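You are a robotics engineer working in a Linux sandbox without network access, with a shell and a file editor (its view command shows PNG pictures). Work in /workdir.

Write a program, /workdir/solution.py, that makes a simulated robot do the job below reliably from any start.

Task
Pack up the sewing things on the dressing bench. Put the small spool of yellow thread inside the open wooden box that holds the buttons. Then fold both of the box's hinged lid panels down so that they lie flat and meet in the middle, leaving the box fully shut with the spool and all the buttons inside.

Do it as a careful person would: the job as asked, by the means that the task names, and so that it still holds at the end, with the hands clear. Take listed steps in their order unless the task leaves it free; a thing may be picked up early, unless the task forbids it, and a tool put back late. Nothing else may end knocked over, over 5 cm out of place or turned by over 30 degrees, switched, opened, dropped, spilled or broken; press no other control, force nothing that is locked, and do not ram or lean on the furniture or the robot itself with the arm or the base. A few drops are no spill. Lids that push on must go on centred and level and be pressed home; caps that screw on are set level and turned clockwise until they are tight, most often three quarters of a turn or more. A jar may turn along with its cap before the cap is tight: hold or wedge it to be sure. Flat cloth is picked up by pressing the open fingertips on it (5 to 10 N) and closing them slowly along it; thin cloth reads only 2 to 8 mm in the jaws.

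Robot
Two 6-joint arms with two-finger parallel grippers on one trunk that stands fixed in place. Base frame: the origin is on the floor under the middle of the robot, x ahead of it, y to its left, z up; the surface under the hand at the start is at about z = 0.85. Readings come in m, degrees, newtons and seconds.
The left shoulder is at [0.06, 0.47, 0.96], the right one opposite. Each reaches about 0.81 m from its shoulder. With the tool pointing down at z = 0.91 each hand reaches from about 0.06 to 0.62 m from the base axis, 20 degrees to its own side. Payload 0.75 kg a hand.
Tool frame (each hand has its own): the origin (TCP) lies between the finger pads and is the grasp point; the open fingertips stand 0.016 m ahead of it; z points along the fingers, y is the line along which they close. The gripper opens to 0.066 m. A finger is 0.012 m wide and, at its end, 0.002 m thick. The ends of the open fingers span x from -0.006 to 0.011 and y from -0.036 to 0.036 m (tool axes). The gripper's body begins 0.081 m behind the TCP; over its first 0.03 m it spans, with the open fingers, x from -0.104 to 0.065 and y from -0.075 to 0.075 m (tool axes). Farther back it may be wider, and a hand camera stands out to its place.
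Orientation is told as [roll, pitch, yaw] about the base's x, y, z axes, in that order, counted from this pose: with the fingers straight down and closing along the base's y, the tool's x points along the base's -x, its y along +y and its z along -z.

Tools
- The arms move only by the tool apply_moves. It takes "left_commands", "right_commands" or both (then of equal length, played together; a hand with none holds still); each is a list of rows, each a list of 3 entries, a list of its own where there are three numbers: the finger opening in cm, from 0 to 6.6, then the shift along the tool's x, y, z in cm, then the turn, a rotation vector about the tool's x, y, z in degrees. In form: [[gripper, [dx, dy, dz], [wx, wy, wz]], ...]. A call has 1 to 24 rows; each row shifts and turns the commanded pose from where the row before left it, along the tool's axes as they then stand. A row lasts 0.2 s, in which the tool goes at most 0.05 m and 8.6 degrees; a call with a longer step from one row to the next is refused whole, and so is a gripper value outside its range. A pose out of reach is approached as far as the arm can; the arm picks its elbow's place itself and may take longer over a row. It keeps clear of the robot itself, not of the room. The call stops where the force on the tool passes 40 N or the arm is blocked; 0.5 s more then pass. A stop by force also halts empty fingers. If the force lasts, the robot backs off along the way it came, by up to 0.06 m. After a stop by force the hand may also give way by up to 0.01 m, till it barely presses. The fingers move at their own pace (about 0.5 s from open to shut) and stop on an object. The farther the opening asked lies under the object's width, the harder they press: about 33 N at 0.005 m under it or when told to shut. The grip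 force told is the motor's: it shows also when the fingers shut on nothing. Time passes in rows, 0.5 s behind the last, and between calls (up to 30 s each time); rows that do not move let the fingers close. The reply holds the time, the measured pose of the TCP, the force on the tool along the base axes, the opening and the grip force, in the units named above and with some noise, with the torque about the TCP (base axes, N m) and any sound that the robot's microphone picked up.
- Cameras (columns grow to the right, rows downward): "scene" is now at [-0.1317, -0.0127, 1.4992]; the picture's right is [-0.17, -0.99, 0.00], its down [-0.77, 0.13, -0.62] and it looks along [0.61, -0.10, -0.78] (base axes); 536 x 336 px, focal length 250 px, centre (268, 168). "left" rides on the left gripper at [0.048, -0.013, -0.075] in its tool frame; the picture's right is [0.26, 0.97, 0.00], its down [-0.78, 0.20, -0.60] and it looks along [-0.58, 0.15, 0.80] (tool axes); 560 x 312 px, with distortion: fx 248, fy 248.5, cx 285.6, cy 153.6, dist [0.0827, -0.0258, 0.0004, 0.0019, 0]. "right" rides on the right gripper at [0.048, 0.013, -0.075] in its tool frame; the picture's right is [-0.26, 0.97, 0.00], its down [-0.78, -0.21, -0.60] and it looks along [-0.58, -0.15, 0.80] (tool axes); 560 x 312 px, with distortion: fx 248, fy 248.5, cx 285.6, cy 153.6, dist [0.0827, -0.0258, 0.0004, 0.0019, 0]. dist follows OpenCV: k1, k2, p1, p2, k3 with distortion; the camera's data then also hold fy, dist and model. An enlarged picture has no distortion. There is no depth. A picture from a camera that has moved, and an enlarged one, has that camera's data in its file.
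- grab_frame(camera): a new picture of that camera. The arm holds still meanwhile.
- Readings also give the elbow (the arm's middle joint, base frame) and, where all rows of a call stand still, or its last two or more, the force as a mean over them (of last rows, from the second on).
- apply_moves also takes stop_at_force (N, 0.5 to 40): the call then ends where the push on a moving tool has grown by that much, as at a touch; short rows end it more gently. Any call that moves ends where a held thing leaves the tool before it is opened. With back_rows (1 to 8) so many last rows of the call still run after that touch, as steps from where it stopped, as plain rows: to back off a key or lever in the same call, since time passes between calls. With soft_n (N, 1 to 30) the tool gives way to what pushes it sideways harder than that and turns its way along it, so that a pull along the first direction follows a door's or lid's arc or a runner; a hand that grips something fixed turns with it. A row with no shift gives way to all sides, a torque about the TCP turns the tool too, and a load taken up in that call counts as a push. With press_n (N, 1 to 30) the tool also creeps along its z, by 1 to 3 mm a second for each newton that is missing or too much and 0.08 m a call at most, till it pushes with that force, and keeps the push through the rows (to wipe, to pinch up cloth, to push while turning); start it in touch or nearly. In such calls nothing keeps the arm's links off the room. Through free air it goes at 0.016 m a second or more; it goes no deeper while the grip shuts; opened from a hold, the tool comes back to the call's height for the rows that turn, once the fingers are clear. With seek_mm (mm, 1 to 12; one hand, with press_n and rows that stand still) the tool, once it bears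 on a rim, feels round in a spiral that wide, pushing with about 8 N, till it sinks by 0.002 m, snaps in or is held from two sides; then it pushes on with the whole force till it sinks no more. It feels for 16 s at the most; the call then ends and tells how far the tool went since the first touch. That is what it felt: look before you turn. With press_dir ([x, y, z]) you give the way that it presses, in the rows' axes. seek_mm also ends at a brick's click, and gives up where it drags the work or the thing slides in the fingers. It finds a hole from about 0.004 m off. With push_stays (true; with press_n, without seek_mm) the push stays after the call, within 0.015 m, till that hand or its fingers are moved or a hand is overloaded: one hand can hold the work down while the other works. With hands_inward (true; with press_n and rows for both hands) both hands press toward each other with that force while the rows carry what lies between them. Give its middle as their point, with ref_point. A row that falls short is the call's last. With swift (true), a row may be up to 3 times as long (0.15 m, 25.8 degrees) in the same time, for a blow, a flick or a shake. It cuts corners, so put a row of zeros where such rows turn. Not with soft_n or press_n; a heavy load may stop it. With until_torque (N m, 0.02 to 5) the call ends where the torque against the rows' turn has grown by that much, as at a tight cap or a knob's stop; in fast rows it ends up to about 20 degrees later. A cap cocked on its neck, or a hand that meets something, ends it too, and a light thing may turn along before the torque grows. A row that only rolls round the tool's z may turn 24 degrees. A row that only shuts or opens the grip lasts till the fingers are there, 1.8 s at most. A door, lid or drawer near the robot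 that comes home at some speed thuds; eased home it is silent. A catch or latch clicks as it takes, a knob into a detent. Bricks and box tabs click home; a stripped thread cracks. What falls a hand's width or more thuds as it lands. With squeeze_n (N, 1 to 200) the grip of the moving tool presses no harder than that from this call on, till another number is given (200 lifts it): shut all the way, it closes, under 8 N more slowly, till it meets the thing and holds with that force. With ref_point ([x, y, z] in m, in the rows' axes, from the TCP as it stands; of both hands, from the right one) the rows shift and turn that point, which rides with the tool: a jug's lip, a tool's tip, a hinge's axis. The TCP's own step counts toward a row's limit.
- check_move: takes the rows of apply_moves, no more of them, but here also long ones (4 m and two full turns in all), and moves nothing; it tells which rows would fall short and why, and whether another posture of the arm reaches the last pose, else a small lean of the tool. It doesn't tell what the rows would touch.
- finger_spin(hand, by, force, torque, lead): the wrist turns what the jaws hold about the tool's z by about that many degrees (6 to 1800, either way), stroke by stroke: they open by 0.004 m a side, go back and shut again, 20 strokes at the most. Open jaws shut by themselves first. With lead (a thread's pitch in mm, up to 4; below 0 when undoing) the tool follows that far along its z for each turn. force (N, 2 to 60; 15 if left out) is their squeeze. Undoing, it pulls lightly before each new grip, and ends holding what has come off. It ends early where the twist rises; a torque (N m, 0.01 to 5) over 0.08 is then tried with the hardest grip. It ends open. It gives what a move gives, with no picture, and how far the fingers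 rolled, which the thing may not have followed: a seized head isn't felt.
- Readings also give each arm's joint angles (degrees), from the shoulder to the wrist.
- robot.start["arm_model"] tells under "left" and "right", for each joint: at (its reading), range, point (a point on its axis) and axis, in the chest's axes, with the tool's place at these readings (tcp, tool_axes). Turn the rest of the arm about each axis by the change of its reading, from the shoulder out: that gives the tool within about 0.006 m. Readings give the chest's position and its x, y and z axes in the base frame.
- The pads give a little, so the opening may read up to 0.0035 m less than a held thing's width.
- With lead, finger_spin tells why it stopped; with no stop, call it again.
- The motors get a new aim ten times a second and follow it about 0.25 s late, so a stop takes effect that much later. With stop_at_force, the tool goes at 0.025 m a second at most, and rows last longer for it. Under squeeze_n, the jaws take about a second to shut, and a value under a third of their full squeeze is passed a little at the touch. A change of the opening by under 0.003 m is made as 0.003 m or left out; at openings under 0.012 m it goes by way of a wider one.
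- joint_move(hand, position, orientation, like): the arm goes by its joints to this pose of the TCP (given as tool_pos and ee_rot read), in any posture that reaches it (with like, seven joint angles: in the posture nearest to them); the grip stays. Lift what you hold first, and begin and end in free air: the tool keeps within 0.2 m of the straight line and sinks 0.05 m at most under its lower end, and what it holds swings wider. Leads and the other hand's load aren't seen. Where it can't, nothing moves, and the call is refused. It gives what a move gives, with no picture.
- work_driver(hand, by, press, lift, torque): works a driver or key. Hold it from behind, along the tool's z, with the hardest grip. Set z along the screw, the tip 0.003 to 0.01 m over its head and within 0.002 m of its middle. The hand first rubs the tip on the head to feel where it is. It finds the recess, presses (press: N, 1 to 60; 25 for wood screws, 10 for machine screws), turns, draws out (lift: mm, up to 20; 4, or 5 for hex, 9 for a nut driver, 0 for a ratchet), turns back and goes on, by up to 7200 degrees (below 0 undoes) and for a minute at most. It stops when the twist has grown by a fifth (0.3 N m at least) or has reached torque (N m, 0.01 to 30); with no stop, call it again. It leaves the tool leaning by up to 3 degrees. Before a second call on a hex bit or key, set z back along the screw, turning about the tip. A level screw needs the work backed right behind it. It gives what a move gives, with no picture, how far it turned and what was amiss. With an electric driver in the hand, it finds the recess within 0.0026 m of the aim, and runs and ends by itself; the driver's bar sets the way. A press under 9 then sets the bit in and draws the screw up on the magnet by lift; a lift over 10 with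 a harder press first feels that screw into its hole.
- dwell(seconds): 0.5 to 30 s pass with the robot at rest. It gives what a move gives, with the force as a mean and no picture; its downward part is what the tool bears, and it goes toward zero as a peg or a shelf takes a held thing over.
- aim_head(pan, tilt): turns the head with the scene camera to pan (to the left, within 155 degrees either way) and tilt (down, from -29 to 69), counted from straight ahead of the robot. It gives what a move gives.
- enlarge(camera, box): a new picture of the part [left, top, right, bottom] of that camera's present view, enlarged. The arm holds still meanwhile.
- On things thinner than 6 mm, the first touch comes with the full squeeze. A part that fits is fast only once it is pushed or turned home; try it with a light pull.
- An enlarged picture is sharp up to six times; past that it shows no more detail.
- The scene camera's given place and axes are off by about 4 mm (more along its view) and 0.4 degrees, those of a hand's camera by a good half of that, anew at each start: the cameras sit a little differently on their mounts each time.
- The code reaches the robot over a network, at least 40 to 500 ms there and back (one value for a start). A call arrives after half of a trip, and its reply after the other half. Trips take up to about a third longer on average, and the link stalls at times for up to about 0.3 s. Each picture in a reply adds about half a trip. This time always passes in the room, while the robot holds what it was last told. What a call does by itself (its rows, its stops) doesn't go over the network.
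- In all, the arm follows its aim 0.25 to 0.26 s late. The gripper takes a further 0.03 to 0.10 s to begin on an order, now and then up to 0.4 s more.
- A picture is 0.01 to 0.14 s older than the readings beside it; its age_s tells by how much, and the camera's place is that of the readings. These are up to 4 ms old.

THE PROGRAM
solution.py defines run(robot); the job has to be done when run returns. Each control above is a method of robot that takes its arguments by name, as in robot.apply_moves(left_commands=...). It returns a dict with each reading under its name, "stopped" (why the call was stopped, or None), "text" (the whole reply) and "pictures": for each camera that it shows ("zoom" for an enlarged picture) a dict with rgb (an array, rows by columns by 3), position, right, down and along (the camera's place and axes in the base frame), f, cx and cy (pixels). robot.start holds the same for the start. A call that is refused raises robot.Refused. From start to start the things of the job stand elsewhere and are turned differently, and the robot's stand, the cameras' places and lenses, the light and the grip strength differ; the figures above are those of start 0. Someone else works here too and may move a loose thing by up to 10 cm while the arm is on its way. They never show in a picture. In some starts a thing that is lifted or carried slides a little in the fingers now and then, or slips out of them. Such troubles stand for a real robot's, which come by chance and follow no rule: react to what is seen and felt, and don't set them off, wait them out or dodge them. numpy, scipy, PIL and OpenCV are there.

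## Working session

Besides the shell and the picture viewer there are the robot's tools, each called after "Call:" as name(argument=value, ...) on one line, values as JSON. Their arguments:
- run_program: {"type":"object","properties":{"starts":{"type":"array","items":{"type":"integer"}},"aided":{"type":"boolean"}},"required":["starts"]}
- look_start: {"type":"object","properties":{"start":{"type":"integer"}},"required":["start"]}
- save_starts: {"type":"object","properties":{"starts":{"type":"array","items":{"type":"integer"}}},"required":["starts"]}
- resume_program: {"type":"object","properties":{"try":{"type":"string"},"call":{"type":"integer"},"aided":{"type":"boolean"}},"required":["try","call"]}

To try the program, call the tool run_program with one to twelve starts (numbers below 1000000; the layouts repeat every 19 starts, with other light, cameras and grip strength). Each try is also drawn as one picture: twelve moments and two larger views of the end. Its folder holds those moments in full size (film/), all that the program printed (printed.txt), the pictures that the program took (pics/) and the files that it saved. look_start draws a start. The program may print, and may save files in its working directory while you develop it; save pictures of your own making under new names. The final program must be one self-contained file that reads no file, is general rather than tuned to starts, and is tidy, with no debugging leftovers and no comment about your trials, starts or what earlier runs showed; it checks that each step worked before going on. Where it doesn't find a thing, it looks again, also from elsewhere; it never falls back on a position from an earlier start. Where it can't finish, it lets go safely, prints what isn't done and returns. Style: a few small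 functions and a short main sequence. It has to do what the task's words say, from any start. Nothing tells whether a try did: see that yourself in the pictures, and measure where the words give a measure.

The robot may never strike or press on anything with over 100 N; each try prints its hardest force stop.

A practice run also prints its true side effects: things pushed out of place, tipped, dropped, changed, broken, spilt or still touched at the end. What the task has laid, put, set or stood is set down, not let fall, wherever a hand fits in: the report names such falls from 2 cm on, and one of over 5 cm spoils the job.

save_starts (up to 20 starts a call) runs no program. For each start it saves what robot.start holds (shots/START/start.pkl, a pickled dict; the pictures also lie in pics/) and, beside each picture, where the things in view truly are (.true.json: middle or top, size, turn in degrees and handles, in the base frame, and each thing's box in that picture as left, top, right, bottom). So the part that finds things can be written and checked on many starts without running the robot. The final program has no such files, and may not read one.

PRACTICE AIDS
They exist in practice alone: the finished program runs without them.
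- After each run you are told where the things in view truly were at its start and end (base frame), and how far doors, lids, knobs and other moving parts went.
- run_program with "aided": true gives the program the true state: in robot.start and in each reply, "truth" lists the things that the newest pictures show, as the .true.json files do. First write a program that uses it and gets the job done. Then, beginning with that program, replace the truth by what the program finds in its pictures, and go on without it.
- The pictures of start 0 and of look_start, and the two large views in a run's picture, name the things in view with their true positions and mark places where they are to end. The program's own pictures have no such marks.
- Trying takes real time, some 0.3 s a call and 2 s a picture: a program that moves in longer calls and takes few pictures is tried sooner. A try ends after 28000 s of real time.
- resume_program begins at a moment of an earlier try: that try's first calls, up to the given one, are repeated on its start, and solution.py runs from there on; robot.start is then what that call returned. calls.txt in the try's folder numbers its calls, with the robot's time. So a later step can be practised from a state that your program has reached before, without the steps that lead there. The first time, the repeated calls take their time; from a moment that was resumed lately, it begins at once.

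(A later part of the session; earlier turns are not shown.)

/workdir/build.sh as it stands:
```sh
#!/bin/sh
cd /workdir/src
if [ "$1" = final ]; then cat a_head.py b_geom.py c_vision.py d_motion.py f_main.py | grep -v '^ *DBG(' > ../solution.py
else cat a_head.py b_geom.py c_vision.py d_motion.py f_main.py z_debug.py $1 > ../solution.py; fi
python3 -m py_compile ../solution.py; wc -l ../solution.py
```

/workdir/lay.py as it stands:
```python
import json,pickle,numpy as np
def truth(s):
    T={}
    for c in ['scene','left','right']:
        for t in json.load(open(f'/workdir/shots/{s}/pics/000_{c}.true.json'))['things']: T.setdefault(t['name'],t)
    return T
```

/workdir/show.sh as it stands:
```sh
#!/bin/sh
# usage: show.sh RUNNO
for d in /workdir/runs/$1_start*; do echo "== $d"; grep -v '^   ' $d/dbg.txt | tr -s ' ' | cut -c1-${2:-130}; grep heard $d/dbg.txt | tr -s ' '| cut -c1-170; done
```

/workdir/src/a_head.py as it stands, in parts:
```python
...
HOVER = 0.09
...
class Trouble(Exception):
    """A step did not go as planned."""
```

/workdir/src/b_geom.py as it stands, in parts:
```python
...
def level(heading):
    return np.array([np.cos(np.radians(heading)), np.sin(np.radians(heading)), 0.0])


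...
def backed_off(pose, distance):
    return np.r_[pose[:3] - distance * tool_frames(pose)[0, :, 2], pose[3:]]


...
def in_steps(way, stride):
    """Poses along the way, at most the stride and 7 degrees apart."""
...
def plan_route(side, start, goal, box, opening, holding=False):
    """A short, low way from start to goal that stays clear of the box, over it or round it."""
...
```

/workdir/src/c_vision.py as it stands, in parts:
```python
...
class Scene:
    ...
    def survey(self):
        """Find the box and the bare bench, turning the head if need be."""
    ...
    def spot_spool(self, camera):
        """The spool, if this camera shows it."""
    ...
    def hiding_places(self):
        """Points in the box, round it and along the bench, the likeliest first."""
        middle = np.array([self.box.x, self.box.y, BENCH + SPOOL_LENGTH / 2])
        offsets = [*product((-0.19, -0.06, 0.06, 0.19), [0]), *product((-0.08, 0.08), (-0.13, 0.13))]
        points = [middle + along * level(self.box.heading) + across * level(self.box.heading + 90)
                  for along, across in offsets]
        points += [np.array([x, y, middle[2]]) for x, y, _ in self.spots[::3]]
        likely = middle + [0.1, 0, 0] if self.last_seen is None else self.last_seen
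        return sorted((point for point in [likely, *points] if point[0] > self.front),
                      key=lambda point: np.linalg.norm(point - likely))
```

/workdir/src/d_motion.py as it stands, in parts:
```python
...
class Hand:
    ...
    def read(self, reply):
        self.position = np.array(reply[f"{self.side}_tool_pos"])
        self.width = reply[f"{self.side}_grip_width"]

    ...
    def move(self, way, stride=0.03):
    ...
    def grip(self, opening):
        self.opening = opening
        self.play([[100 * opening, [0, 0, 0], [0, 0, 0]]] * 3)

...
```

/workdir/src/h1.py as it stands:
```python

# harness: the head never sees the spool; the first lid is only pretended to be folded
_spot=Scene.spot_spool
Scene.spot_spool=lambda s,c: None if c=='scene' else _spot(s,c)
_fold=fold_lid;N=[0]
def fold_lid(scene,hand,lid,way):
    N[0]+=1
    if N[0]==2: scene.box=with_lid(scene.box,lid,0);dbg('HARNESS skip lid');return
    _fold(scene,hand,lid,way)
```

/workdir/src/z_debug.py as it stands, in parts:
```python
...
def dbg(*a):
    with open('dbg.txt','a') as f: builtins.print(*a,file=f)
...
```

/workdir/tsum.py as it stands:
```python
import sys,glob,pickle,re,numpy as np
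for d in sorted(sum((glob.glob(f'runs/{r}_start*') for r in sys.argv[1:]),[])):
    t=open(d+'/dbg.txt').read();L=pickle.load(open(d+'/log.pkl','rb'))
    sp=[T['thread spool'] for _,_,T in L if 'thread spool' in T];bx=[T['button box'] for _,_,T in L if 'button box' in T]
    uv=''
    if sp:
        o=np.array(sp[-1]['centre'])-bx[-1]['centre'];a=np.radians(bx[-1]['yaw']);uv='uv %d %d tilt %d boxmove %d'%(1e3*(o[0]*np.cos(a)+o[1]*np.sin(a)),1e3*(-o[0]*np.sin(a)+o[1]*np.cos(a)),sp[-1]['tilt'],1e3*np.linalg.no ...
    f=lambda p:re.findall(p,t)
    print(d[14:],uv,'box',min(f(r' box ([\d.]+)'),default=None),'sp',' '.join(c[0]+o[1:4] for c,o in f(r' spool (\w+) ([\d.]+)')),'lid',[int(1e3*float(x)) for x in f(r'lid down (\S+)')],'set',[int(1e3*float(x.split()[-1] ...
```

View /workdir/pics/a.png

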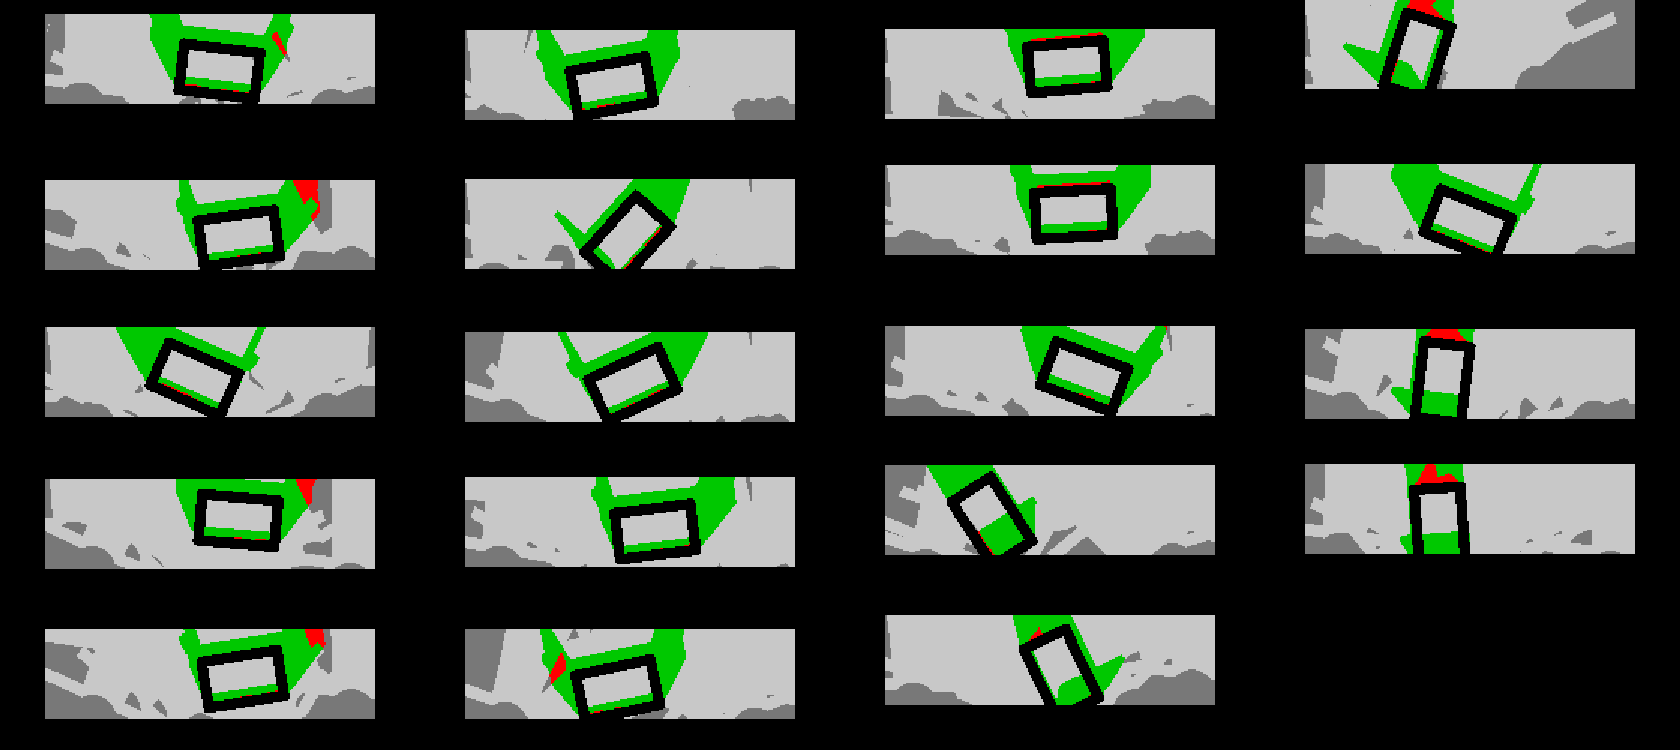

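```bash
cd /workdir && python3 - <<'E'
def sub(f,a,b):
    s=open(f).read(); assert s.count(a)==1,(f,a,s.count(a)); open(f,'w').write(s.replace(a,b))
f='src/c_vision.py'
sub(f,'''        offsets = [*product((-0.19, -0.06, 0.06, 0.19), [0]), *product((-0.08, 0.08), (-0.13, 0.13))]
        points = [middle + along * level(self.box.heading) + across * level(self.box.heading + 90)
                  for along, across in offsets]
''','''        points = [middle + along * level(self.box.heading) + across * level(self.box.heading + 90)
                  for along, across in product((-0.2, -0.06, 0.06, 0.2), (-0.13, 0, 0.13))]
''')
E
python3 tcov.py | cut -c1-120; ./build.sh h1.py
```

```text
0 15 hidden from head 1981 unseen 22 all unseen 0.11 risk 0.0 lean 22.0 x 0.47 y 0.49 3.2
1 15 hidden from head 1908 unseen 16 all unseen 0.09 risk 0.0 lean 8.0 x 0.41 y 0.49 2.8
2 18 hidden from head 1361 unseen 73 all unseen 0.08 risk 0.0 lean 20.0 x 0.43 y 0.49 3.5
3 14 hidden from head 1250 unseen 125 all unseen 0.27 risk 0.0 lean 30.0 x 0.55 y 0.46 2.6
4 14 hidden from head 1884 unseen 55 all unseen 0.16 risk 0.0 lean 8.0 x 0.46 y 0.49 2.7
5 16 hidden from head 1236 unseen 26 all unseen 0.02 risk 0.0 lean 22.0 x 0.46 y 0.49 3.0
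6 17 hidden from head 1759 unseen 68 all unseen 0.10 risk 0.0 lean 24.0 x 0.47 y 0.49 3.1
7 15 hidden from head 1757 unseen 20 all unseen 0.09 risk 0.0 lean 22.0 x 0.46 y 0.49 2.8
8 16 hidden from head 1453 unseen 26 all unseen 0.13 risk 0.0 lean 10.0 x 0.45 y 0.46 3.0
9 16 hidden from head 1490 unseen 15 all unseen 0.13 risk 0.0 lean 18.0 x 0.44 y 0.49 2.9
10 16 hidden from head 1716 unseen 12 all unseen 0.09 risk 0.0 lean 24.0 x 0.46 y 0.49 2.9
11 16 hidden from head 841 unseen 121 all unseen 0.18 risk 0.0 lean 14.0 x 0.45 y 0.49 2.9
12 18 hidden from head 1624 unseen 12 all unseen 0.11 risk 0.0 lean 16.0 x 0.46 y 0.49 3.3
13 15 hidden from head 1856 unseen 6 all unseen 0.08 risk 0.0 lean 14.0 x 0.45 y 0.49 2.8
14 16 hidden from head 1261 unseen 16 all unseen 0.08 risk 0.0 lean 16.0 x 0.53 y 0.49 3.0
15 16 hidden from head 938 unseen 183 all unseen 0.10 risk 0.0 lean 28.0 x 0.52 y 0.49 3.0
16 15 hidden from head 1747 unseen 40 all unseen 0.18 risk 0.0 lean 10.0 x 0.42 y 0.49 2.8
17 14 hidden from head 2012 unseen 12 all unseen 0.13 risk 0.0 lean 10.0 x 0.4 y 0.49 2.7
18 16 hidden from head 1225 unseen 21 all unseen 0.17 risk 0.0 lean 26.0 x 0.51 y 0.49 2.9
840 ../solution.py
```

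Call:
run_program(starts=[119,120,122], aided=true)

```text
start 119: the program ran to its end; ended at 212 s after 154 calls; force stops 0; side effects: none; picture: runs/015_start119/film.png
truly, at the start (base frame, m): thread spool middle [0.369, -0.445, 0.872], turned -22.0 degrees; button box middle [0.3, 0.006, 0.885], turned -42.0 degrees; button box left lid middle [0.193, 0.103, 0.984], turned to 100.0 degrees (shut 0.0, open 100.0); button box right lid middle [0.407, -0.092, 0.984], turned to 100.0 degrees (shut 0.0, open 100.0); coat button middle [0.28, 0.064, 0.858], turned 138.0 degrees; coat button middle [0.247, 0.081, 0.858], turned 138.0 degrees; coat button middle [0.3, 0.033, 0.858], turned 138.0 degrees; coat button middle [0.247, 0.028, 0.858], turned 138.0 degrees; coat button middle [0.213, 0.044, 0.858], turned 138.0 degrees; coat button middle [0.266, -0.004, 0.858], turned 138.0 degrees; coat button middle [0.334, 0.016, 0.858], turned 138.0 degrees; coat button middle [0.3, -0.021, 0.858], turned 138.0 degrees; coat button middle [0.353, -0.016, 0.858], turned 138.0 degrees; coat button middle [0.353, -0.07, 0.858], turned 138.0 degrees; coat button middle [0.32, -0.053, 0.858], turned 138.0 degrees; coat button middle [0.387, -0.033, 0.858], turned 138.0 degrees
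truly, at the end (base frame, m): button box middle [0.3, 0.006, 0.885], turned -42.0 degrees; button box left lid middle [0.252, 0.05, 0.924], turned to -0.0 degrees (shut 0.0, open 100.0); button box right lid middle [0.348, -0.038, 0.924], turned to -0.0 degrees (shut 0.0, open 100.0); small heated roller middle [0.525, 0.45, 0.88], turned 180.0 degrees; gel brush middle [0.495, -0.498, 0.855], turned -90.0 degrees; make-up mirror glass middle [0.545, -0.7, 1.035], turned to 0.0 degrees (shut 0.0, open 40.0); cleaning tablet middle [0.49, 0.359, 0.853], turned 180.0 degrees; press-on nail middle [0.52, -0.397, 0.867], turned -90.0 degrees; press-on nail middle [0.52, -0.381, 0.867], turned -90.0 degrees; small heated roller middle [0.545, 0.395, 0.88], turned 180.0 degrees; press-on nail middle [0.52, -0.365, 0.867], turned -90.0 degrees; press-on nail middle [0.52, -0.349, 0.867], turned -90.0 degrees; cleaning tablet middle [0.498, 0.327, 0.853], turned 180.0 degrees; press-on nail stand middle [0.52, -0.365, 0.858], turned -90.0 degrees; press-on nail middle [0.52, -0.333, 0.867], turned -90.0 degrees; cleaning tablet middle [0.49, 0.295, 0.853], turned 180.0 degrees
truly, parts that move: button box left lid turns from 0 (shut) to 100 (open) degrees: 100 at the start, -0 to 100 on the way, -0 at the end; button box right lid turns from 0 (shut) to 100 (open) degrees: 100 at the start, -0 to 100 on the way, -0 at the end; make-up mirror glass turns from 0 (shut) to 40 (open) degrees: 0 at the start, 0 to 0 on the way, 0 at the end; straightener jaw turns from 0 (shut) to 11 (open) degrees: 11 at the start, 11 to 11 on the way, 11 at the end; steriliser start button slides from 0 (shut) to 3 (open) mm: -0 at the start, -0 to -0 on the way, -0 at the end; teeth drawer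 slides from 0 (shut) to 380 (open) mm: 0 at the start, 0 to 0 on the way, 0 at the end; make-up mirror button slides from 0 (shut) to 3 (open) mm: -0 at the start, -0 to -0 on the way, -0 at the end
78 Starting over: the spool is not where it was seen.
212 Done: the spool is in the box and both lids are shut.

start 120: the program ran to its end; ended at 211 s after 127 calls; force stops 0; side effects: none; picture: runs/015_start120/film.png
truly, at the start (base frame, m): thread spool middle [0.342, -0.251, 0.872], turned -26.0 degrees; button box middle [0.385, -0.081, 0.885], turned 93.0 degrees; button box left lid middle [0.391, -0.226, 0.984], turned to 100.0 degrees (shut 0.0, open 100.0); button box right lid middle [0.378, 0.063, 0.984], turned to 100.0 degrees (shut 0.0, open 100.0); coat button middle [0.369, -0.172, 0.858], turned -87.0 degrees; coat button middle [0.357, -0.136, 0.858], turned -87.0 degrees; coat button middle [0.366, -0.1, 0.858], turned -87.0 degrees; coat button middle [0.419, -0.17, 0.858], turned -87.0 degrees; coat button middle [0.407, -0.134, 0.858], turned -87.0 degrees; coat button middle [0.354, -0.065, 0.858], turned -87.0 degrees; coat button middle [0.416, -0.098, 0.858], turned -87.0 degrees; coat button middle [0.363, -0.028, 0.858], turned -87.0 degrees; coat button middle [0.413, -0.026, 0.858], turned -87.0 degrees; coat button middle [0.351, 0.007, 0.858], turned -87.0 degrees; small heated roller middle [0.575, 0.45, 0.88], turned 180.0 degrees; coat button middle [0.401, 0.01, 0.858], turned -87.0 degrees
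truly, at the end (base frame, m): button box middle [0.385, -0.081, 0.885], turned 93.0 degrees; button box left lid middle [0.388, -0.146, 0.924], turned to -0.0 degrees (shut 0.0, open 100.0); button box right lid middle [0.382, -0.016, 0.924], turned to -0.0 degrees (shut 0.0, open 100.0); gel brush middle [0.545, -0.498, 0.855], turned -90.0 degrees; small heated roller middle [0.575, 0.45, 0.88], turned 180.0 degrees; make-up mirror glass middle [0.595, -0.7, 1.035], turned to 0.0 degrees (shut 0.0, open 40.0); press-on nail middle [0.57, -0.397, 0.867], turned -90.0 degrees; press-on nail middle [0.57, -0.381, 0.867], turned -90.0 degrees; press-on nail middle [0.57, -0.365, 0.867], turned -90.0 degrees; cleaning tablet middle [0.54, 0.359, 0.853], turned 180.0 degrees; press-on nail middle [0.57, -0.349, 0.867], turned -90.0 degrees; press-on nail stand middle [0.57, -0.365, 0.858], turned -90.0 degrees; press-on nail middle [0.57, -0.333, 0.867], turned -90.0 degrees; coat button middle [0.369, -0.172, 0.858], turned -87.0 degrees; small heated roller middle [0.595, 0.395, 0.88], turned 180.0 degrees; cleaning tablet middle [0.548, 0.327, 0.853], turned 180.0 degrees
truly, parts that move: button box left lid turns from 0 (shut) to 100 (open) degrees: 100 at the start, -0 to 100 on the way, -0 at the end; button box right lid turns from 0 (shut) to 100 (open) degrees: 100 at the start, -0 to 100 on the way, -0 at the end; make-up mirror glass turns from 0 (shut) to 40 (open) degrees: 0 at the start, 0 to 0 on the way, 0 at the end; ultrasonic cleaner start button slides from 0 (shut) to 3 (open) mm: -0 at the start, -0 to -0 on the way, -0 at the end; straightener jaw turns from 0 (shut) to 11 (open) degrees: 11 at the start, 11 to 11 on the way, 11 at the end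; teeth drawer slides from 0 (shut) to 380 (open) mm: 0 at the start, 0 to 0 on the way, 0 at the end; make-up drawer slides from 0 (shut) to 380 (open) mm: 0 at the start, 0 to 0 on the way, 0 at the end
210 Done: the spool is in the box and both lids are shut.

start 122: the program ran to its end; ended at 254 s after 183 calls; force stops 0; side effects: none; picture: runs/015_start122/film.png
truly, at the start (base frame, m): thread spool middle [0.297, -0.17, 0.872], turned 56.0 degrees; button box middle [0.334, 0.05, 0.885], turned -114.0 degrees; button box left lid middle [0.393, 0.182, 0.984], turned to 100.0 degrees (shut 0.0, open 100.0); button box right lid middle [0.275, -0.082, 0.984], turned to 100.0 degrees (shut 0.0, open 100.0); coat button middle [0.343, 0.144, 0.858], turned 66.0 degrees; coat button middle [0.279, -0.024, 0.858], turned 66.0 degrees; coat button middle [0.325, -0.045, 0.858], turned 66.0 degrees; coat button middle [0.338, 0.107, 0.858], turned 66.0 degrees; coat button middle [0.33, -0.008, 0.858], turned 66.0 degrees; coat button middle [0.285, 0.013, 0.858], turned 66.0 degrees; coat button middle [0.389, 0.124, 0.858], turned 66.0 degrees; coat button middle [0.314, 0.079, 0.858], turned 66.0 degrees; coat button middle [0.383, 0.087, 0.858], turned 66.0 degrees; coat button middle [0.308, 0.042, 0.858], turned 66.0 degrees; coat button middle [0.354, 0.021, 0.858], turned 66.0 degrees; coat button middle [0.36, 0.058, 0.858], turned 66.0 degrees
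truly, at the end (base frame, m): button box middle [0.334, 0.05, 0.885], turned -114.0 degrees; button box left lid middle [0.361, 0.109, 0.924], turned to -0.0 degrees (shut 0.0, open 100.0); button box right lid middle [0.308, -0.009, 0.924], turned to -0.0 degrees (shut 0.0, open 100.0); make-up mirror glass middle [0.545, -0.65, 1.035], turned to 0.0 degrees (shut 0.0, open 40.0); small heated roller middle [0.525, 0.5, 0.88], turned 180.0 degrees; cleaning tablet middle [0.49, 0.409, 0.853], turned 180.0 degrees; gel brush middle [0.495, -0.448, 0.855], turned -90.0 degrees; small heated roller middle [0.545, 0.445, 0.88], turned 180.0 degrees; cleaning tablet middle [0.498, 0.377, 0.853], turned 180.0 degrees; cleaning tablet middle [0.49, 0.345, 0.853], turned 180.0 degrees; press-on nail middle [0.52, -0.347, 0.867], turned -90.0 degrees; press-on nail middle [0.52, -0.331, 0.867], turned -90.0 degrees; press-on nail middle [0.52, -0.315, 0.867], turned -90.0 degrees; press-on nail stand middle [0.52, -0.315, 0.858], turned -90.0 degrees; press-on nail middle [0.52, -0.299, 0.867], turned -90.0 degrees; nail gel pot lid middle [0.565, -0.515, 0.854], turned 180.0 degrees
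truly, parts that move: button box left lid turns from 0 (shut) to 100 (open) degrees: 100 at the start, -0 to 100 on the way, -0 at the end; button box right lid turns from 0 (shut) to 100 (open) degrees: 100 at the start, -0 to 100 on the way, -0 at the end; make-up mirror glass turns from 0 (shut) to 40 (open) degrees: 0 at the start, 0 to 0 on the way, 0 at the end; teeth drawer slides from 0 (shut) to 380 (open) mm: 0 at the start, 0 to 0 on the way, 0 at the end
75 Starting over: the spool is not where it was seen.
254 Done: the spool is in the box and both lids are shut.
```

```bash
cd /workdir; ./show.sh 015 140 | grep -v 'spool [a-z]* 0.0 '; python3 tsum.py 015
```

```text
== /workdir/runs/015_start119
7.3 #1 box 0.884 [ 0.297 0. 138.25 100. 100. ] err [-2.8 -5.6 0.2]
7.3 #1 look right [0.397 0. 0.872] [ 0.338 -0.081 1.112 54.371 6. ]
12.8 #4 look left [0.428 0.057 0.872] [ 0.361 0.133 1.112 -48.227 0. ]
21.5 #7 look right [ 0.342 -0.04 0.872] [ 0.287 -0.124 1.112 56.78 0. ]
29.9 #10 look right [ 0.533 -0.036 0.872] [ 0.486 -0.125 1.112 62.558 24. ]
34.8 #13 look right [ 0.446 -0.133 0.872] [ 0.398 -0.221 1.112 61.118 0. ]
38.8 #16 look left [0.43 0.14 0.872] [ 0.355 0.207 1.112 -41.73 0. ]
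47.0 #19 look left [0.339 0.137 0.872] [ 0.274 0.215 1.112 -50.014 0. ]
50.7 #22 look right [0.252 0.04 0.872] [ 0.217 -0.054 1.112 69.346 0. ]
59.3 #23 look right [ 0.255 -0.137 0.872] [ 0.204 -0.223 1.112 59.639 0. ]
62.6 #25 spool right 0.324 [0.518 0.025 0.862 0.585 0.811 0. ] err [149. 470. -10.] tilt 0 -22.0
62.6 #25 look right [ 0.36 -0.23 0.872] [ 0.281 -0.293 1.112 38.71 0. ]
65.9 #27 spool right 0.958 [ 0.351 -0.438 0.873 0. 0. 1. ] err [-18. 7. 1.] tilt 0 -22.0
65.9 #27 look right [ 0.351 -0.438 0.873] [ 0.301 -0.444 0.993 6.238 0. ]
70.2 #28 spool right 0.939 [ 0.361 -0.437 0.879 0. 0. 1. ] err [-8. 8. 7.] tilt 0 -22.0
72.7 #28 plan right [ 0.361 -0.437 0.887 6.22 0. ] [ 0.297 0. 0.893 63.247 0. ]
PRINT Starting over: the spool is not where it was seen.
82.4 #31 box 0.886 [ 0.295 0.001 137.75 100. 100. ] err [-4.9 -4.9 -0.2]
82.4 #31 look right [ 0.361 -0.437 0.879] [ 0.261 -0.448 1.119 6.22 0. ]
85.7 #33 spool right 0.933 [ 0.308 -0.365 0.876 0. 0. 1. ] err [-7. 15. 4.] tilt 0 -28.0
85.7 #33 look right [ 0.308 -0.365 0.876] [ 0.261 -0.385 0.996 22.93 0. ]
89.7 #34 spool right 0.908 [ 0.304 -0.375 0.881 0. 0. 1. ] err [-11. 5. 9.] tilt 0 -28.0
92.4 #34 plan right [ 0.304 -0.375 0.889 21.29 0. ] [ 0.295 0.001 0.895 63.479 0. ]
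97.9 #35 spool right 0.926 [ 0.308 -0.377 0.876 0. 0. 1. ] err [-7. 3. 4.] tilt 0 -28.0
102.3 #36 spool right 0.933 [ 0.309 -0.379 0.879 0. 0. 1. ] err [-6. 1. 7.] tilt 0 -28.0
112.8 #37 check 0.745 0.742 [ 0.295 0.001 138.5 100. 100. ] err [-4.9 -4.9 0.5]
129.9 #37 set down [ 0.002 0. -0.001]
132.3 #38 spool right 0.756 [0.298 0.009 0.874 0. 0. 1. ] err [-5. -3. -6.] tilt 8 24.0
138.2 #40 box 0.88 [ 0.297 0.002 138. 100. 100. ] err [-3.2 -4.1 0. ]
138.2 #40 lid left 0
144.4 #41 check 0.857 0.855 [ 0.298 -0. 138.75 100. 100. ] err [-2.2 -6.1 0.8]
168.1 #41 lid down 0.0
175.1 #43 box 0.917 [ 0.297 0.001 138. 0. 100. ] err [-2.9 -5. 0. ]
175.1 #43 lid right 1
HARNESS skip lid
177.1 #45 box 0.695 [ 0.298 0. 138.25 0. 0. ] err [-2.1 -5.9 0.2]
177.1 #45 raised 0.91 0.695
177.1 #45 lid right 1
182.7 #46 check 0.893 0.893 [ 0.296 -0.001 138.25 0. 100. ] err [-4.1 -6.9 0.2]
205.2 #46 lid down 0.004
211.8 #48 box 0.931 [ 0.297 0.001 137.75 0. 0. ] err [-3.2 -5.4 -0.2]
211.8 #48 raised 0.911 0.93
PRINT Done: the spool is in the box and both lids are shut.
== /workdir/runs/015_start120
4.9 #1 box 0.859 [ 0.39 -0.075 93.125 100. 100. ] err [4.7 5.6 0.1]
4.9 #1 look right [ 0.49 -0.075 0.872] [ 0.443 -0.165 1.112 62.562 8. ]
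11.6 #4 look right [ 0.523 -0.128 0.872] [ 0.442 -0.188 1.112 36.448 4. ]
17.0 #7 look right [ 0.516 -0.008 0.872] [ 0.445 -0.08 1.112 45.335 22. ]
22.3 #10 look right [ 0.393 -0.135 0.872] [ 0.322 -0.207 1.112 45.148 0. ]
27.8 #13 look right [ 0.386 -0.015 0.872] [ 0.328 -0.097 1.112 54.313 0. ]
33.1 #16 look right [ 0.53 -0.268 0.872] [ 0.438 -0.308 1.112 23.24 0. ]
39.1 #17 look left [0.509 0.131 0.872] [ 0.428 0.192 1.112 -37.041 0. ]
47.2 #20 look right [ 0.401 -0.275 0.872] [ 0.313 -0.325 1.112 29.781 0. ]
56.1 #22 spool right 0.847 [ 0.345 -0.264 0.874 0. 0. 1. ] err [ 3. -13. 2.] tilt 0 -26.0
56.1 #22 look right [ 0.345 -0.264 0.874] [ 0.317 -0.306 0.994 55.851 0. ]
61.2 #23 spool right 0.881 [ 0.344 -0.26 0.877 0. 0. 1. ] err [ 2. -9. 5.] tilt 0 -26.0
65.2 #23 plan right [ 0.344 -0.26 0.885 86.462 44. ] [ 0.386 -0.003 0.891 85.071 44. ]
74.1 #24 spool right 0.95 [ 0.335 -0.256 0.873 0. 0. 1. ] err [-7. -5. 1.] tilt 0 -26.0
76.6 #25 spool right 0.957 [ 0.336 -0.25 0.871 0. 0. 1. ] err [-6. 1. -1.] tilt 0 -26.0
93.0 #26 check 0.803 0.795 [ 0.393 -0.076 92.75 100. 100. ] err [ 7.7 4.6 -0.2]
112.9 #26 set down [0.003 0.006 0.003]
115.5 #27 spool right 0.942 [0.389 0.005 0.877 0. 0. 1. ] err [-6. 3. -4.] tilt 0 -24.0
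122.7 #29 box 0.868 [ 0.391 -0.076 92.625 100. 100. ] err [ 5.9 4.8 -0.4]
122.7 #29 lid left 0
130.7 #30 check 0.854 0.853 [ 0.392 -0.076 93. 100. 100. ] err [6.9 4.8 0. ]
158.0 #30 lid down 0.003
166.2 #32 box 0.893 [ 0.391 -0.075 92.25 0. 100. ] err [ 6.1 6. -0.8]
166.2 #32 lid right 1
HARNESS skip lid
169.1 #34 box 0.694 [ 0.392 -0.075 93. 0. 0. ] err [7. 6. 0.]
169.1 #34 raised 0.887 0.694
169.1 #34 lid right 1
175.5 #35 check 0.886 0.879 [ 0.392 -0.077 92.625 0. 100. ] err [ 7. 4. -0.4]
202.9 #35 lid down 0.001
209.8 #37 box 0.878 [ 0.392 -0.075 92.625 0. 0. ] err [ 7.1 5.9 -0.4]
209.8 #37 raised 0.851 0.878
PRINT Done: the spool is in the box and both lids are shut.
 149.8 l [ 0.343 -0.043 0.945 -61.167 14. ] lag [ 2. 1. -1.] w 0.0 F [8.9, -14.2, 11.2] ['heard: thud']
== /workdir/runs/015_start122
7.2 #1 box 0.893 [ 0.332 0.048 67. 100. 100. ] err [-2.4 -2.4 1. ]
7.2 #1 look left [0.432 0.048 0.872] [ 0.365 0.123 1.112 -48.661 0. ]
12.3 #4 look left [0.475 0.052 0.872] [ 0.432 0.144 1.112 -65.224 10. ]
16.0 #6 look left [0.355 0.103 0.872] [ 0.292 0.181 1.112 -51.216 0. ]
19.5 #9 look right [ 0.428 -0.058 0.872] [ 0.39 -0.152 1.112 68.214 0. ]
27.6 #11 look left [ 0.308 -0.008 0.872] [ 0.262 0.082 1.112 -62.546 0. ]
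36.4 #14 look left [0.529 0.181 0.872] [ 0.444 0.234 1.112 -31.628 0. ]
41.0 #17 look left [0.41 0.232 0.872] [ 0.326 0.288 1.112 -34.269 0. ]
45.0 #20 look left [0.235 0.154 0.872] [ 0.186 0.242 1.112 -61. 0. ]
48.9 #22 spool left 0.319 [0.204 0.259 0.873 0. 0. 1. ] err [-93. 429. 1.] tilt 0 56.0
48.9 #23 spool left 0.321 [0.182 0.259 0.864 0.045 0.999 0. ] err [-115. 429. -8.] tilt 0 56.0
48.9 #24 spool left 0.32 [0.183 0.259 0.864 0.11 0.994 0. ] err [-114. 429. -8.] tilt 0 56.0
48.9 #24 look right [ 0.373 -0.187 0.872] [ 0.298 -0.255 1.112 42.079 0. ]
56.2 #26 spool right 0.935 [ 0.301 -0.183 0.874 0. 0. 1. ] err [ 4. -13. 2.] tilt 0 56.0
56.2 #26 look right [ 0.301 -0.183 0.874] [ 0.269 -0.222 0.994 49.948 0. ]
59.7 #27 spool right 0.908 [ 0.301 -0.181 0.872 0. 0. 1. ] err [ 4. -11. -0.] tilt 0 56.0
63.3 #27 plan right [ 0.301 -0.181 0.88 130.147 26. ] [ 0.346 0.081 0.886 62.585 26. ]
74.9 #28 spool right 0.933 [ 0.239 -0.123 0.873 0. 0. 1. ] err [ 2. -4. 1.] tilt 0 51.0
PRINT Starting over: the spool is not where it was seen.
81.8 #30 box 0.888 [ 0.332 0.049 66.125 100. 100. ] err [-2.2 -1.1 0.1]
81.8 #30 plan right [ 0.239 -0.123 0.881 42.675 44. ] [ 0.3 -0.22 0.881 26.169 44. ]
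91.5 #31 spool right 0.958 [ 0.243 -0.123 0.878 0. 0. 1. ] err [ 6. -4. 6.] tilt 0 51.0
93.2 #32 spool right 0.966 [ 0.244 -0.12 0.876 0. 0. 1. ] err [ 7. -1. 4.] tilt 0 51.0
99.8 #33 check 0.883 0.878 [ 0.331 0.048 66.875 100. 100. ] err [-3.2 -2.1 0.9]
115.0 #33 set down [0.002 0.007 0.004]
117.2 #34 spool right 0.958 [ 0.304 -0.216 0.876 0. 0. 1. ] err [ 8. -5. 4.] tilt 0 31.0
121.9 #36 box 0.89 [ 0.331 0.048 66.25 100. 100. ] err [-2.5 -2. 0.2]
121.9 #36 look right [ 0.304 -0.216 0.876] [ 0.234 -0.289 1.116 46.068 0. ]
126.2 #38 spool right 0.953 [ 0.301 -0.229 0.874 0. 0. 1. ] err [ 5. -18. 2.] tilt 0 31.0
126.2 #38 look right [ 0.301 -0.229 0.874] [ 0.265 -0.265 0.994 45.019 0. ]
129.8 #39 spool right 0.941 [ 0.3 -0.222 0.873 0. 0. 1. ] err [ 4. -11. 1.] tilt 0 31.0
132.9 #39 plan right [ 0.3 -0.222 0.881 25.897 10. ] [ 0.317 0.015 0.887 2.086 10. ]
140.5 #40 spool right 0.958 [ 0.297 -0.218 0.877 0. 0. 1. ] err [ 1. -7. 5.] tilt 0 31.0
143.0 #41 spool right 0.948 [ 0.296 -0.216 0.878 0. 0. 1. ] err [-0. -5. 6.] tilt 0 31.0
155.3 #42 check 0.855 0.854 [ 0.331 0.047 66.625 100. 100. ] err [-2.5 -3. 0.6]
168.4 #42 set down [ 0.001 -0. 0.001]
170.8 #43 spool right 0.911 [0.32 0.014 0.886 0. 0. 1. ] err [-0. -7. 8.] tilt 0 7.0
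177.6 #45 box 0.9 [ 0.331 0.049 66.125 100. 100. ] err [-2.5 -1.3 0.1]
177.6 #45 lid left 0
183.2 #46 check 0.893 0.892 [ 0.331 0.049 66.5 100. 100. ] err [-2.5 -1.3 0.5]
207.9 #46 lid down -0.001
214.0 #48 box 0.896 [ 0.332 0.049 66.125 0. 100. ] err [-2.3 -1.3 0.1]
214.0 #48 lid right 1
HARNESS skip lid
216.0 #50 box 0.87 [ 0.332 0.049 66. 0. 0. ] err [-2.1 -1.3 0. ]
216.0 #50 raised 0.896 0.87
216.0 #50 lid right 1
221.9 #51 check 0.899 0.899 [ 0.332 0.048 66. 0. 100. ] err [-2.1 -2.3 0. ]
246.5 #51 lid down -0.001
253.8 #53 box 0.961 [ 0.332 0.051 66.375 0. 0. ] err [-1.7 0.5 0.4]
253.8 #53 raised 0.94 0.96
PRINT Done: the spool is in the box and both lids are shut.
119 uv -1 6 tilt 8 boxmove 0 box 0.695 sp r.0 r.0 l.0 l.0 r.0 r.0 r.0 r.0 r.0 r.0 l.0 l.0 l.0 l.0 r.32 r.95 r.93 r.93 r.90 r.92 r.93 r.75 lid [0, 4] set [-1] thud 0 raised [-0.215, 0.019] chk 0.0
120 uv 82 -14 tilt 0 boxmove 0 box 0.694 sp r.0 r.0 r.0 r.0 r.0 r.0 r.0 r.0 r.0 r.0 l.0 l.0 r.84 r.88 r.95 r.95 r.94 lid [3, 1] set [3] thud 1 raised [-0.193, 0.027] chk 0.01
122 uv 32 0 tilt 0 boxmove 0 box 0.87 sp l.0 l.0 l.0 l.0 l.0 r.0 l.0 l.0 l.0 l.0 l.0 l.0 l.31 l.32 l.32 r.93 r.90 r.93 r.95 r.96 r.95 r.95 r.94 r.95 r.94 r.91 lid [-1, -1] set [4, 1] thud 0 raised [-0.026, 0.02] chk 0.01
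```

```bash
cd /workdir && awk '/130.7 #30/,/158.0 #30/' runs/015_start120/dbg.txt | tr -s ' ' | cut -c1-140; grep -l thud runs/*/dbg.txt; ls runs/015_start120 runs/015_start120/film
```

```text
130.7 #30 check 0.854 0.853 [ 0.392 -0.076 93. 100. 100. ] err [6.9 4.8 0. ]
 137.0 l [ 0.342 -0.038 0.981 -60.916 14. ] lag [ 2. 3. -1.] w 0.0 F [-8.2, 16.0, -2.3] 
 138.3 l [ 0.343 -0.043 0.966 -61.167 14. ] lag [ 3. 3. -1.] w 0.0 F [-6.4, 13.5, 0.5] 
 139.9 l [ 0.343 -0.043 0.963 -61.167 14. ] lag [4. 1. 2.] w 0.0 F [5.1, -6.4, 7.8] 
 141.6 l [ 0.343 -0.043 0.96 -61.167 14. ] lag [3. 1. 1.] w 0.0 F [4.9, -6.8, 7.3] 
 143.2 l [ 0.343 -0.043 0.957 -61.167 14. ] lag [ 3. 2. -2.] w 0.0 F [2.4, -2.1, 4.1] 
 144.9 l [ 0.343 -0.043 0.954 -61.167 14. ] lag [ 3. 1. -1.] w 0.0 F [5.4, -9.0, 7.3] 
 146.5 l [ 0.343 -0.043 0.951 -61.167 14. ] lag [ 3. 1. -1.] w 0.0 F [0.5, -1.0, 3.9] 
 148.1 l [ 0.343 -0.043 0.948 -61.167 14. ] lag [ 2. 1. -1.] w 0.0 F [0.3, 1.6, 4.0] 
 149.8 l [ 0.343 -0.043 0.945 -61.167 14. ] lag [ 2. 1. -1.] w 0.0 F [8.9, -14.2, 11.2] ['heard: thud']
 151.4 l [ 0.343 -0.043 0.942 -61.167 14. ] lag [3. 1. 2.] w 0.0 F [10.1, -18.0, 14.7] 
 153.1 l [ 0.343 -0.043 0.939 -61.167 14. ] lag [3. 0. 5.] w 0.0 F [11.3, -18.8, 17.1] 
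 154.7 l [ 0.343 -0.043 0.936 -61.167 14. ] lag [3. 0. 8.] w 0.0 F [10.5, -17.3, 17.5] 
 156.4 l [ 0.343 -0.043 0.933 -61.167 14. ] lag [ 3. 0. 11.] w 0.0 F [8.7, -14.9, 19.6] 
 158.0 l [ 0.343 -0.043 0.93 -61.167 14. ] lag [ 3. 0. 14.] w 0.0 F [8.5, -14.6, 19.2] 
158.0 #30 lid down 0.003
runs/007_start3/dbg.txt
runs/007_start6/dbg.txt
runs/011_start3/dbg.txt
runs/012_start1/dbg.txt
runs/012_start2/dbg.txt
runs/012_start4/dbg.txt
runs/012_start8/dbg.txt
runs/015_start120/dbg.txt
runs/015_start120:
calls.txt
dbg.txt
film
film.png
log.pkl
pics
printed.txt
solution.py

runs/015_start120/film:
00_0s.png
01_17s.png
02_33s.png
03_59s.png
04_78s.png
05_93s.png
06_113s.png
07_131s.png
08_146s.png
09_169s.png
10_196s.png
11_211s.png
```

View /workdir/runs/015_start120/film.png

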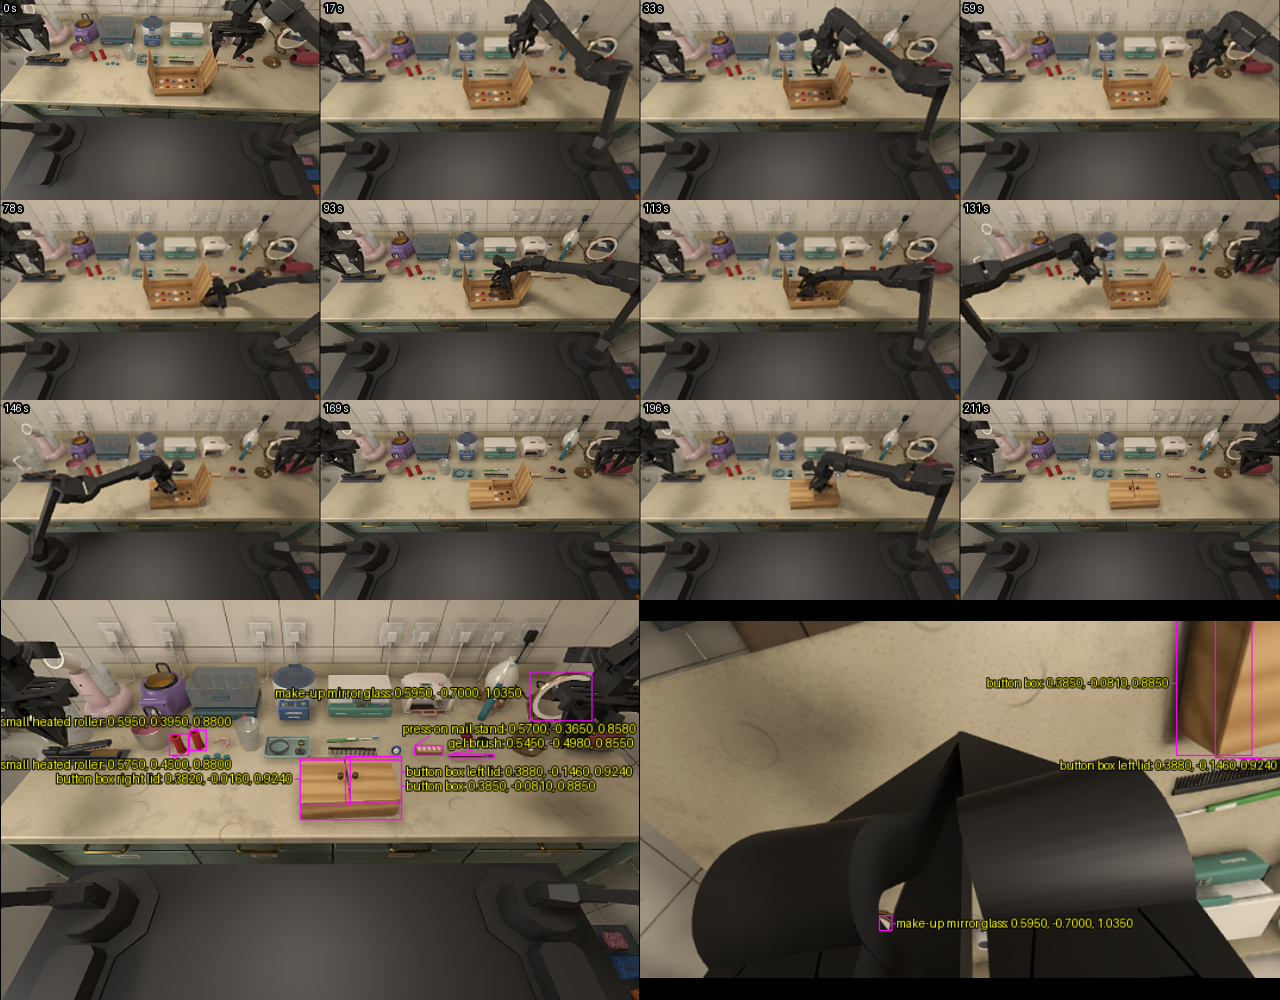

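```bash
cd /workdir && cat > src/h2.py <<'E'

# harness: the spool is let fall once, mid-carry or over the box; lids are skipped
_leave=leave_spool;N=[0]
def leave_spool(scene,hand,pose):
    N[0]+=1
    if N[0]==1:
        share=(0.45,0.7,1.0)[int(abs(scene.robot.start['left_tool_pos'][1])*1e4)%3]
        way=plan_route(hand.side,hand.aim,backed_off(pose,HOVER),scene.box,0.03,True)
        P=in_steps([hand.aim,*way],0.02)
        hand.move(list(P[1:max(2,int(share*len(P)))]),0.021)
        dbg('HARNESS drop',share,hand.position)
        hand.grip(0.05);hand.grip(0)
        raise Trouble('harness drop')
    _leave(scene,hand,pose)
def shut_box(scene,hands): scene.survey();scene.spot_spool('scene');return True
E
./build.sh h2.py
```

```text
846 ../solution.py
```

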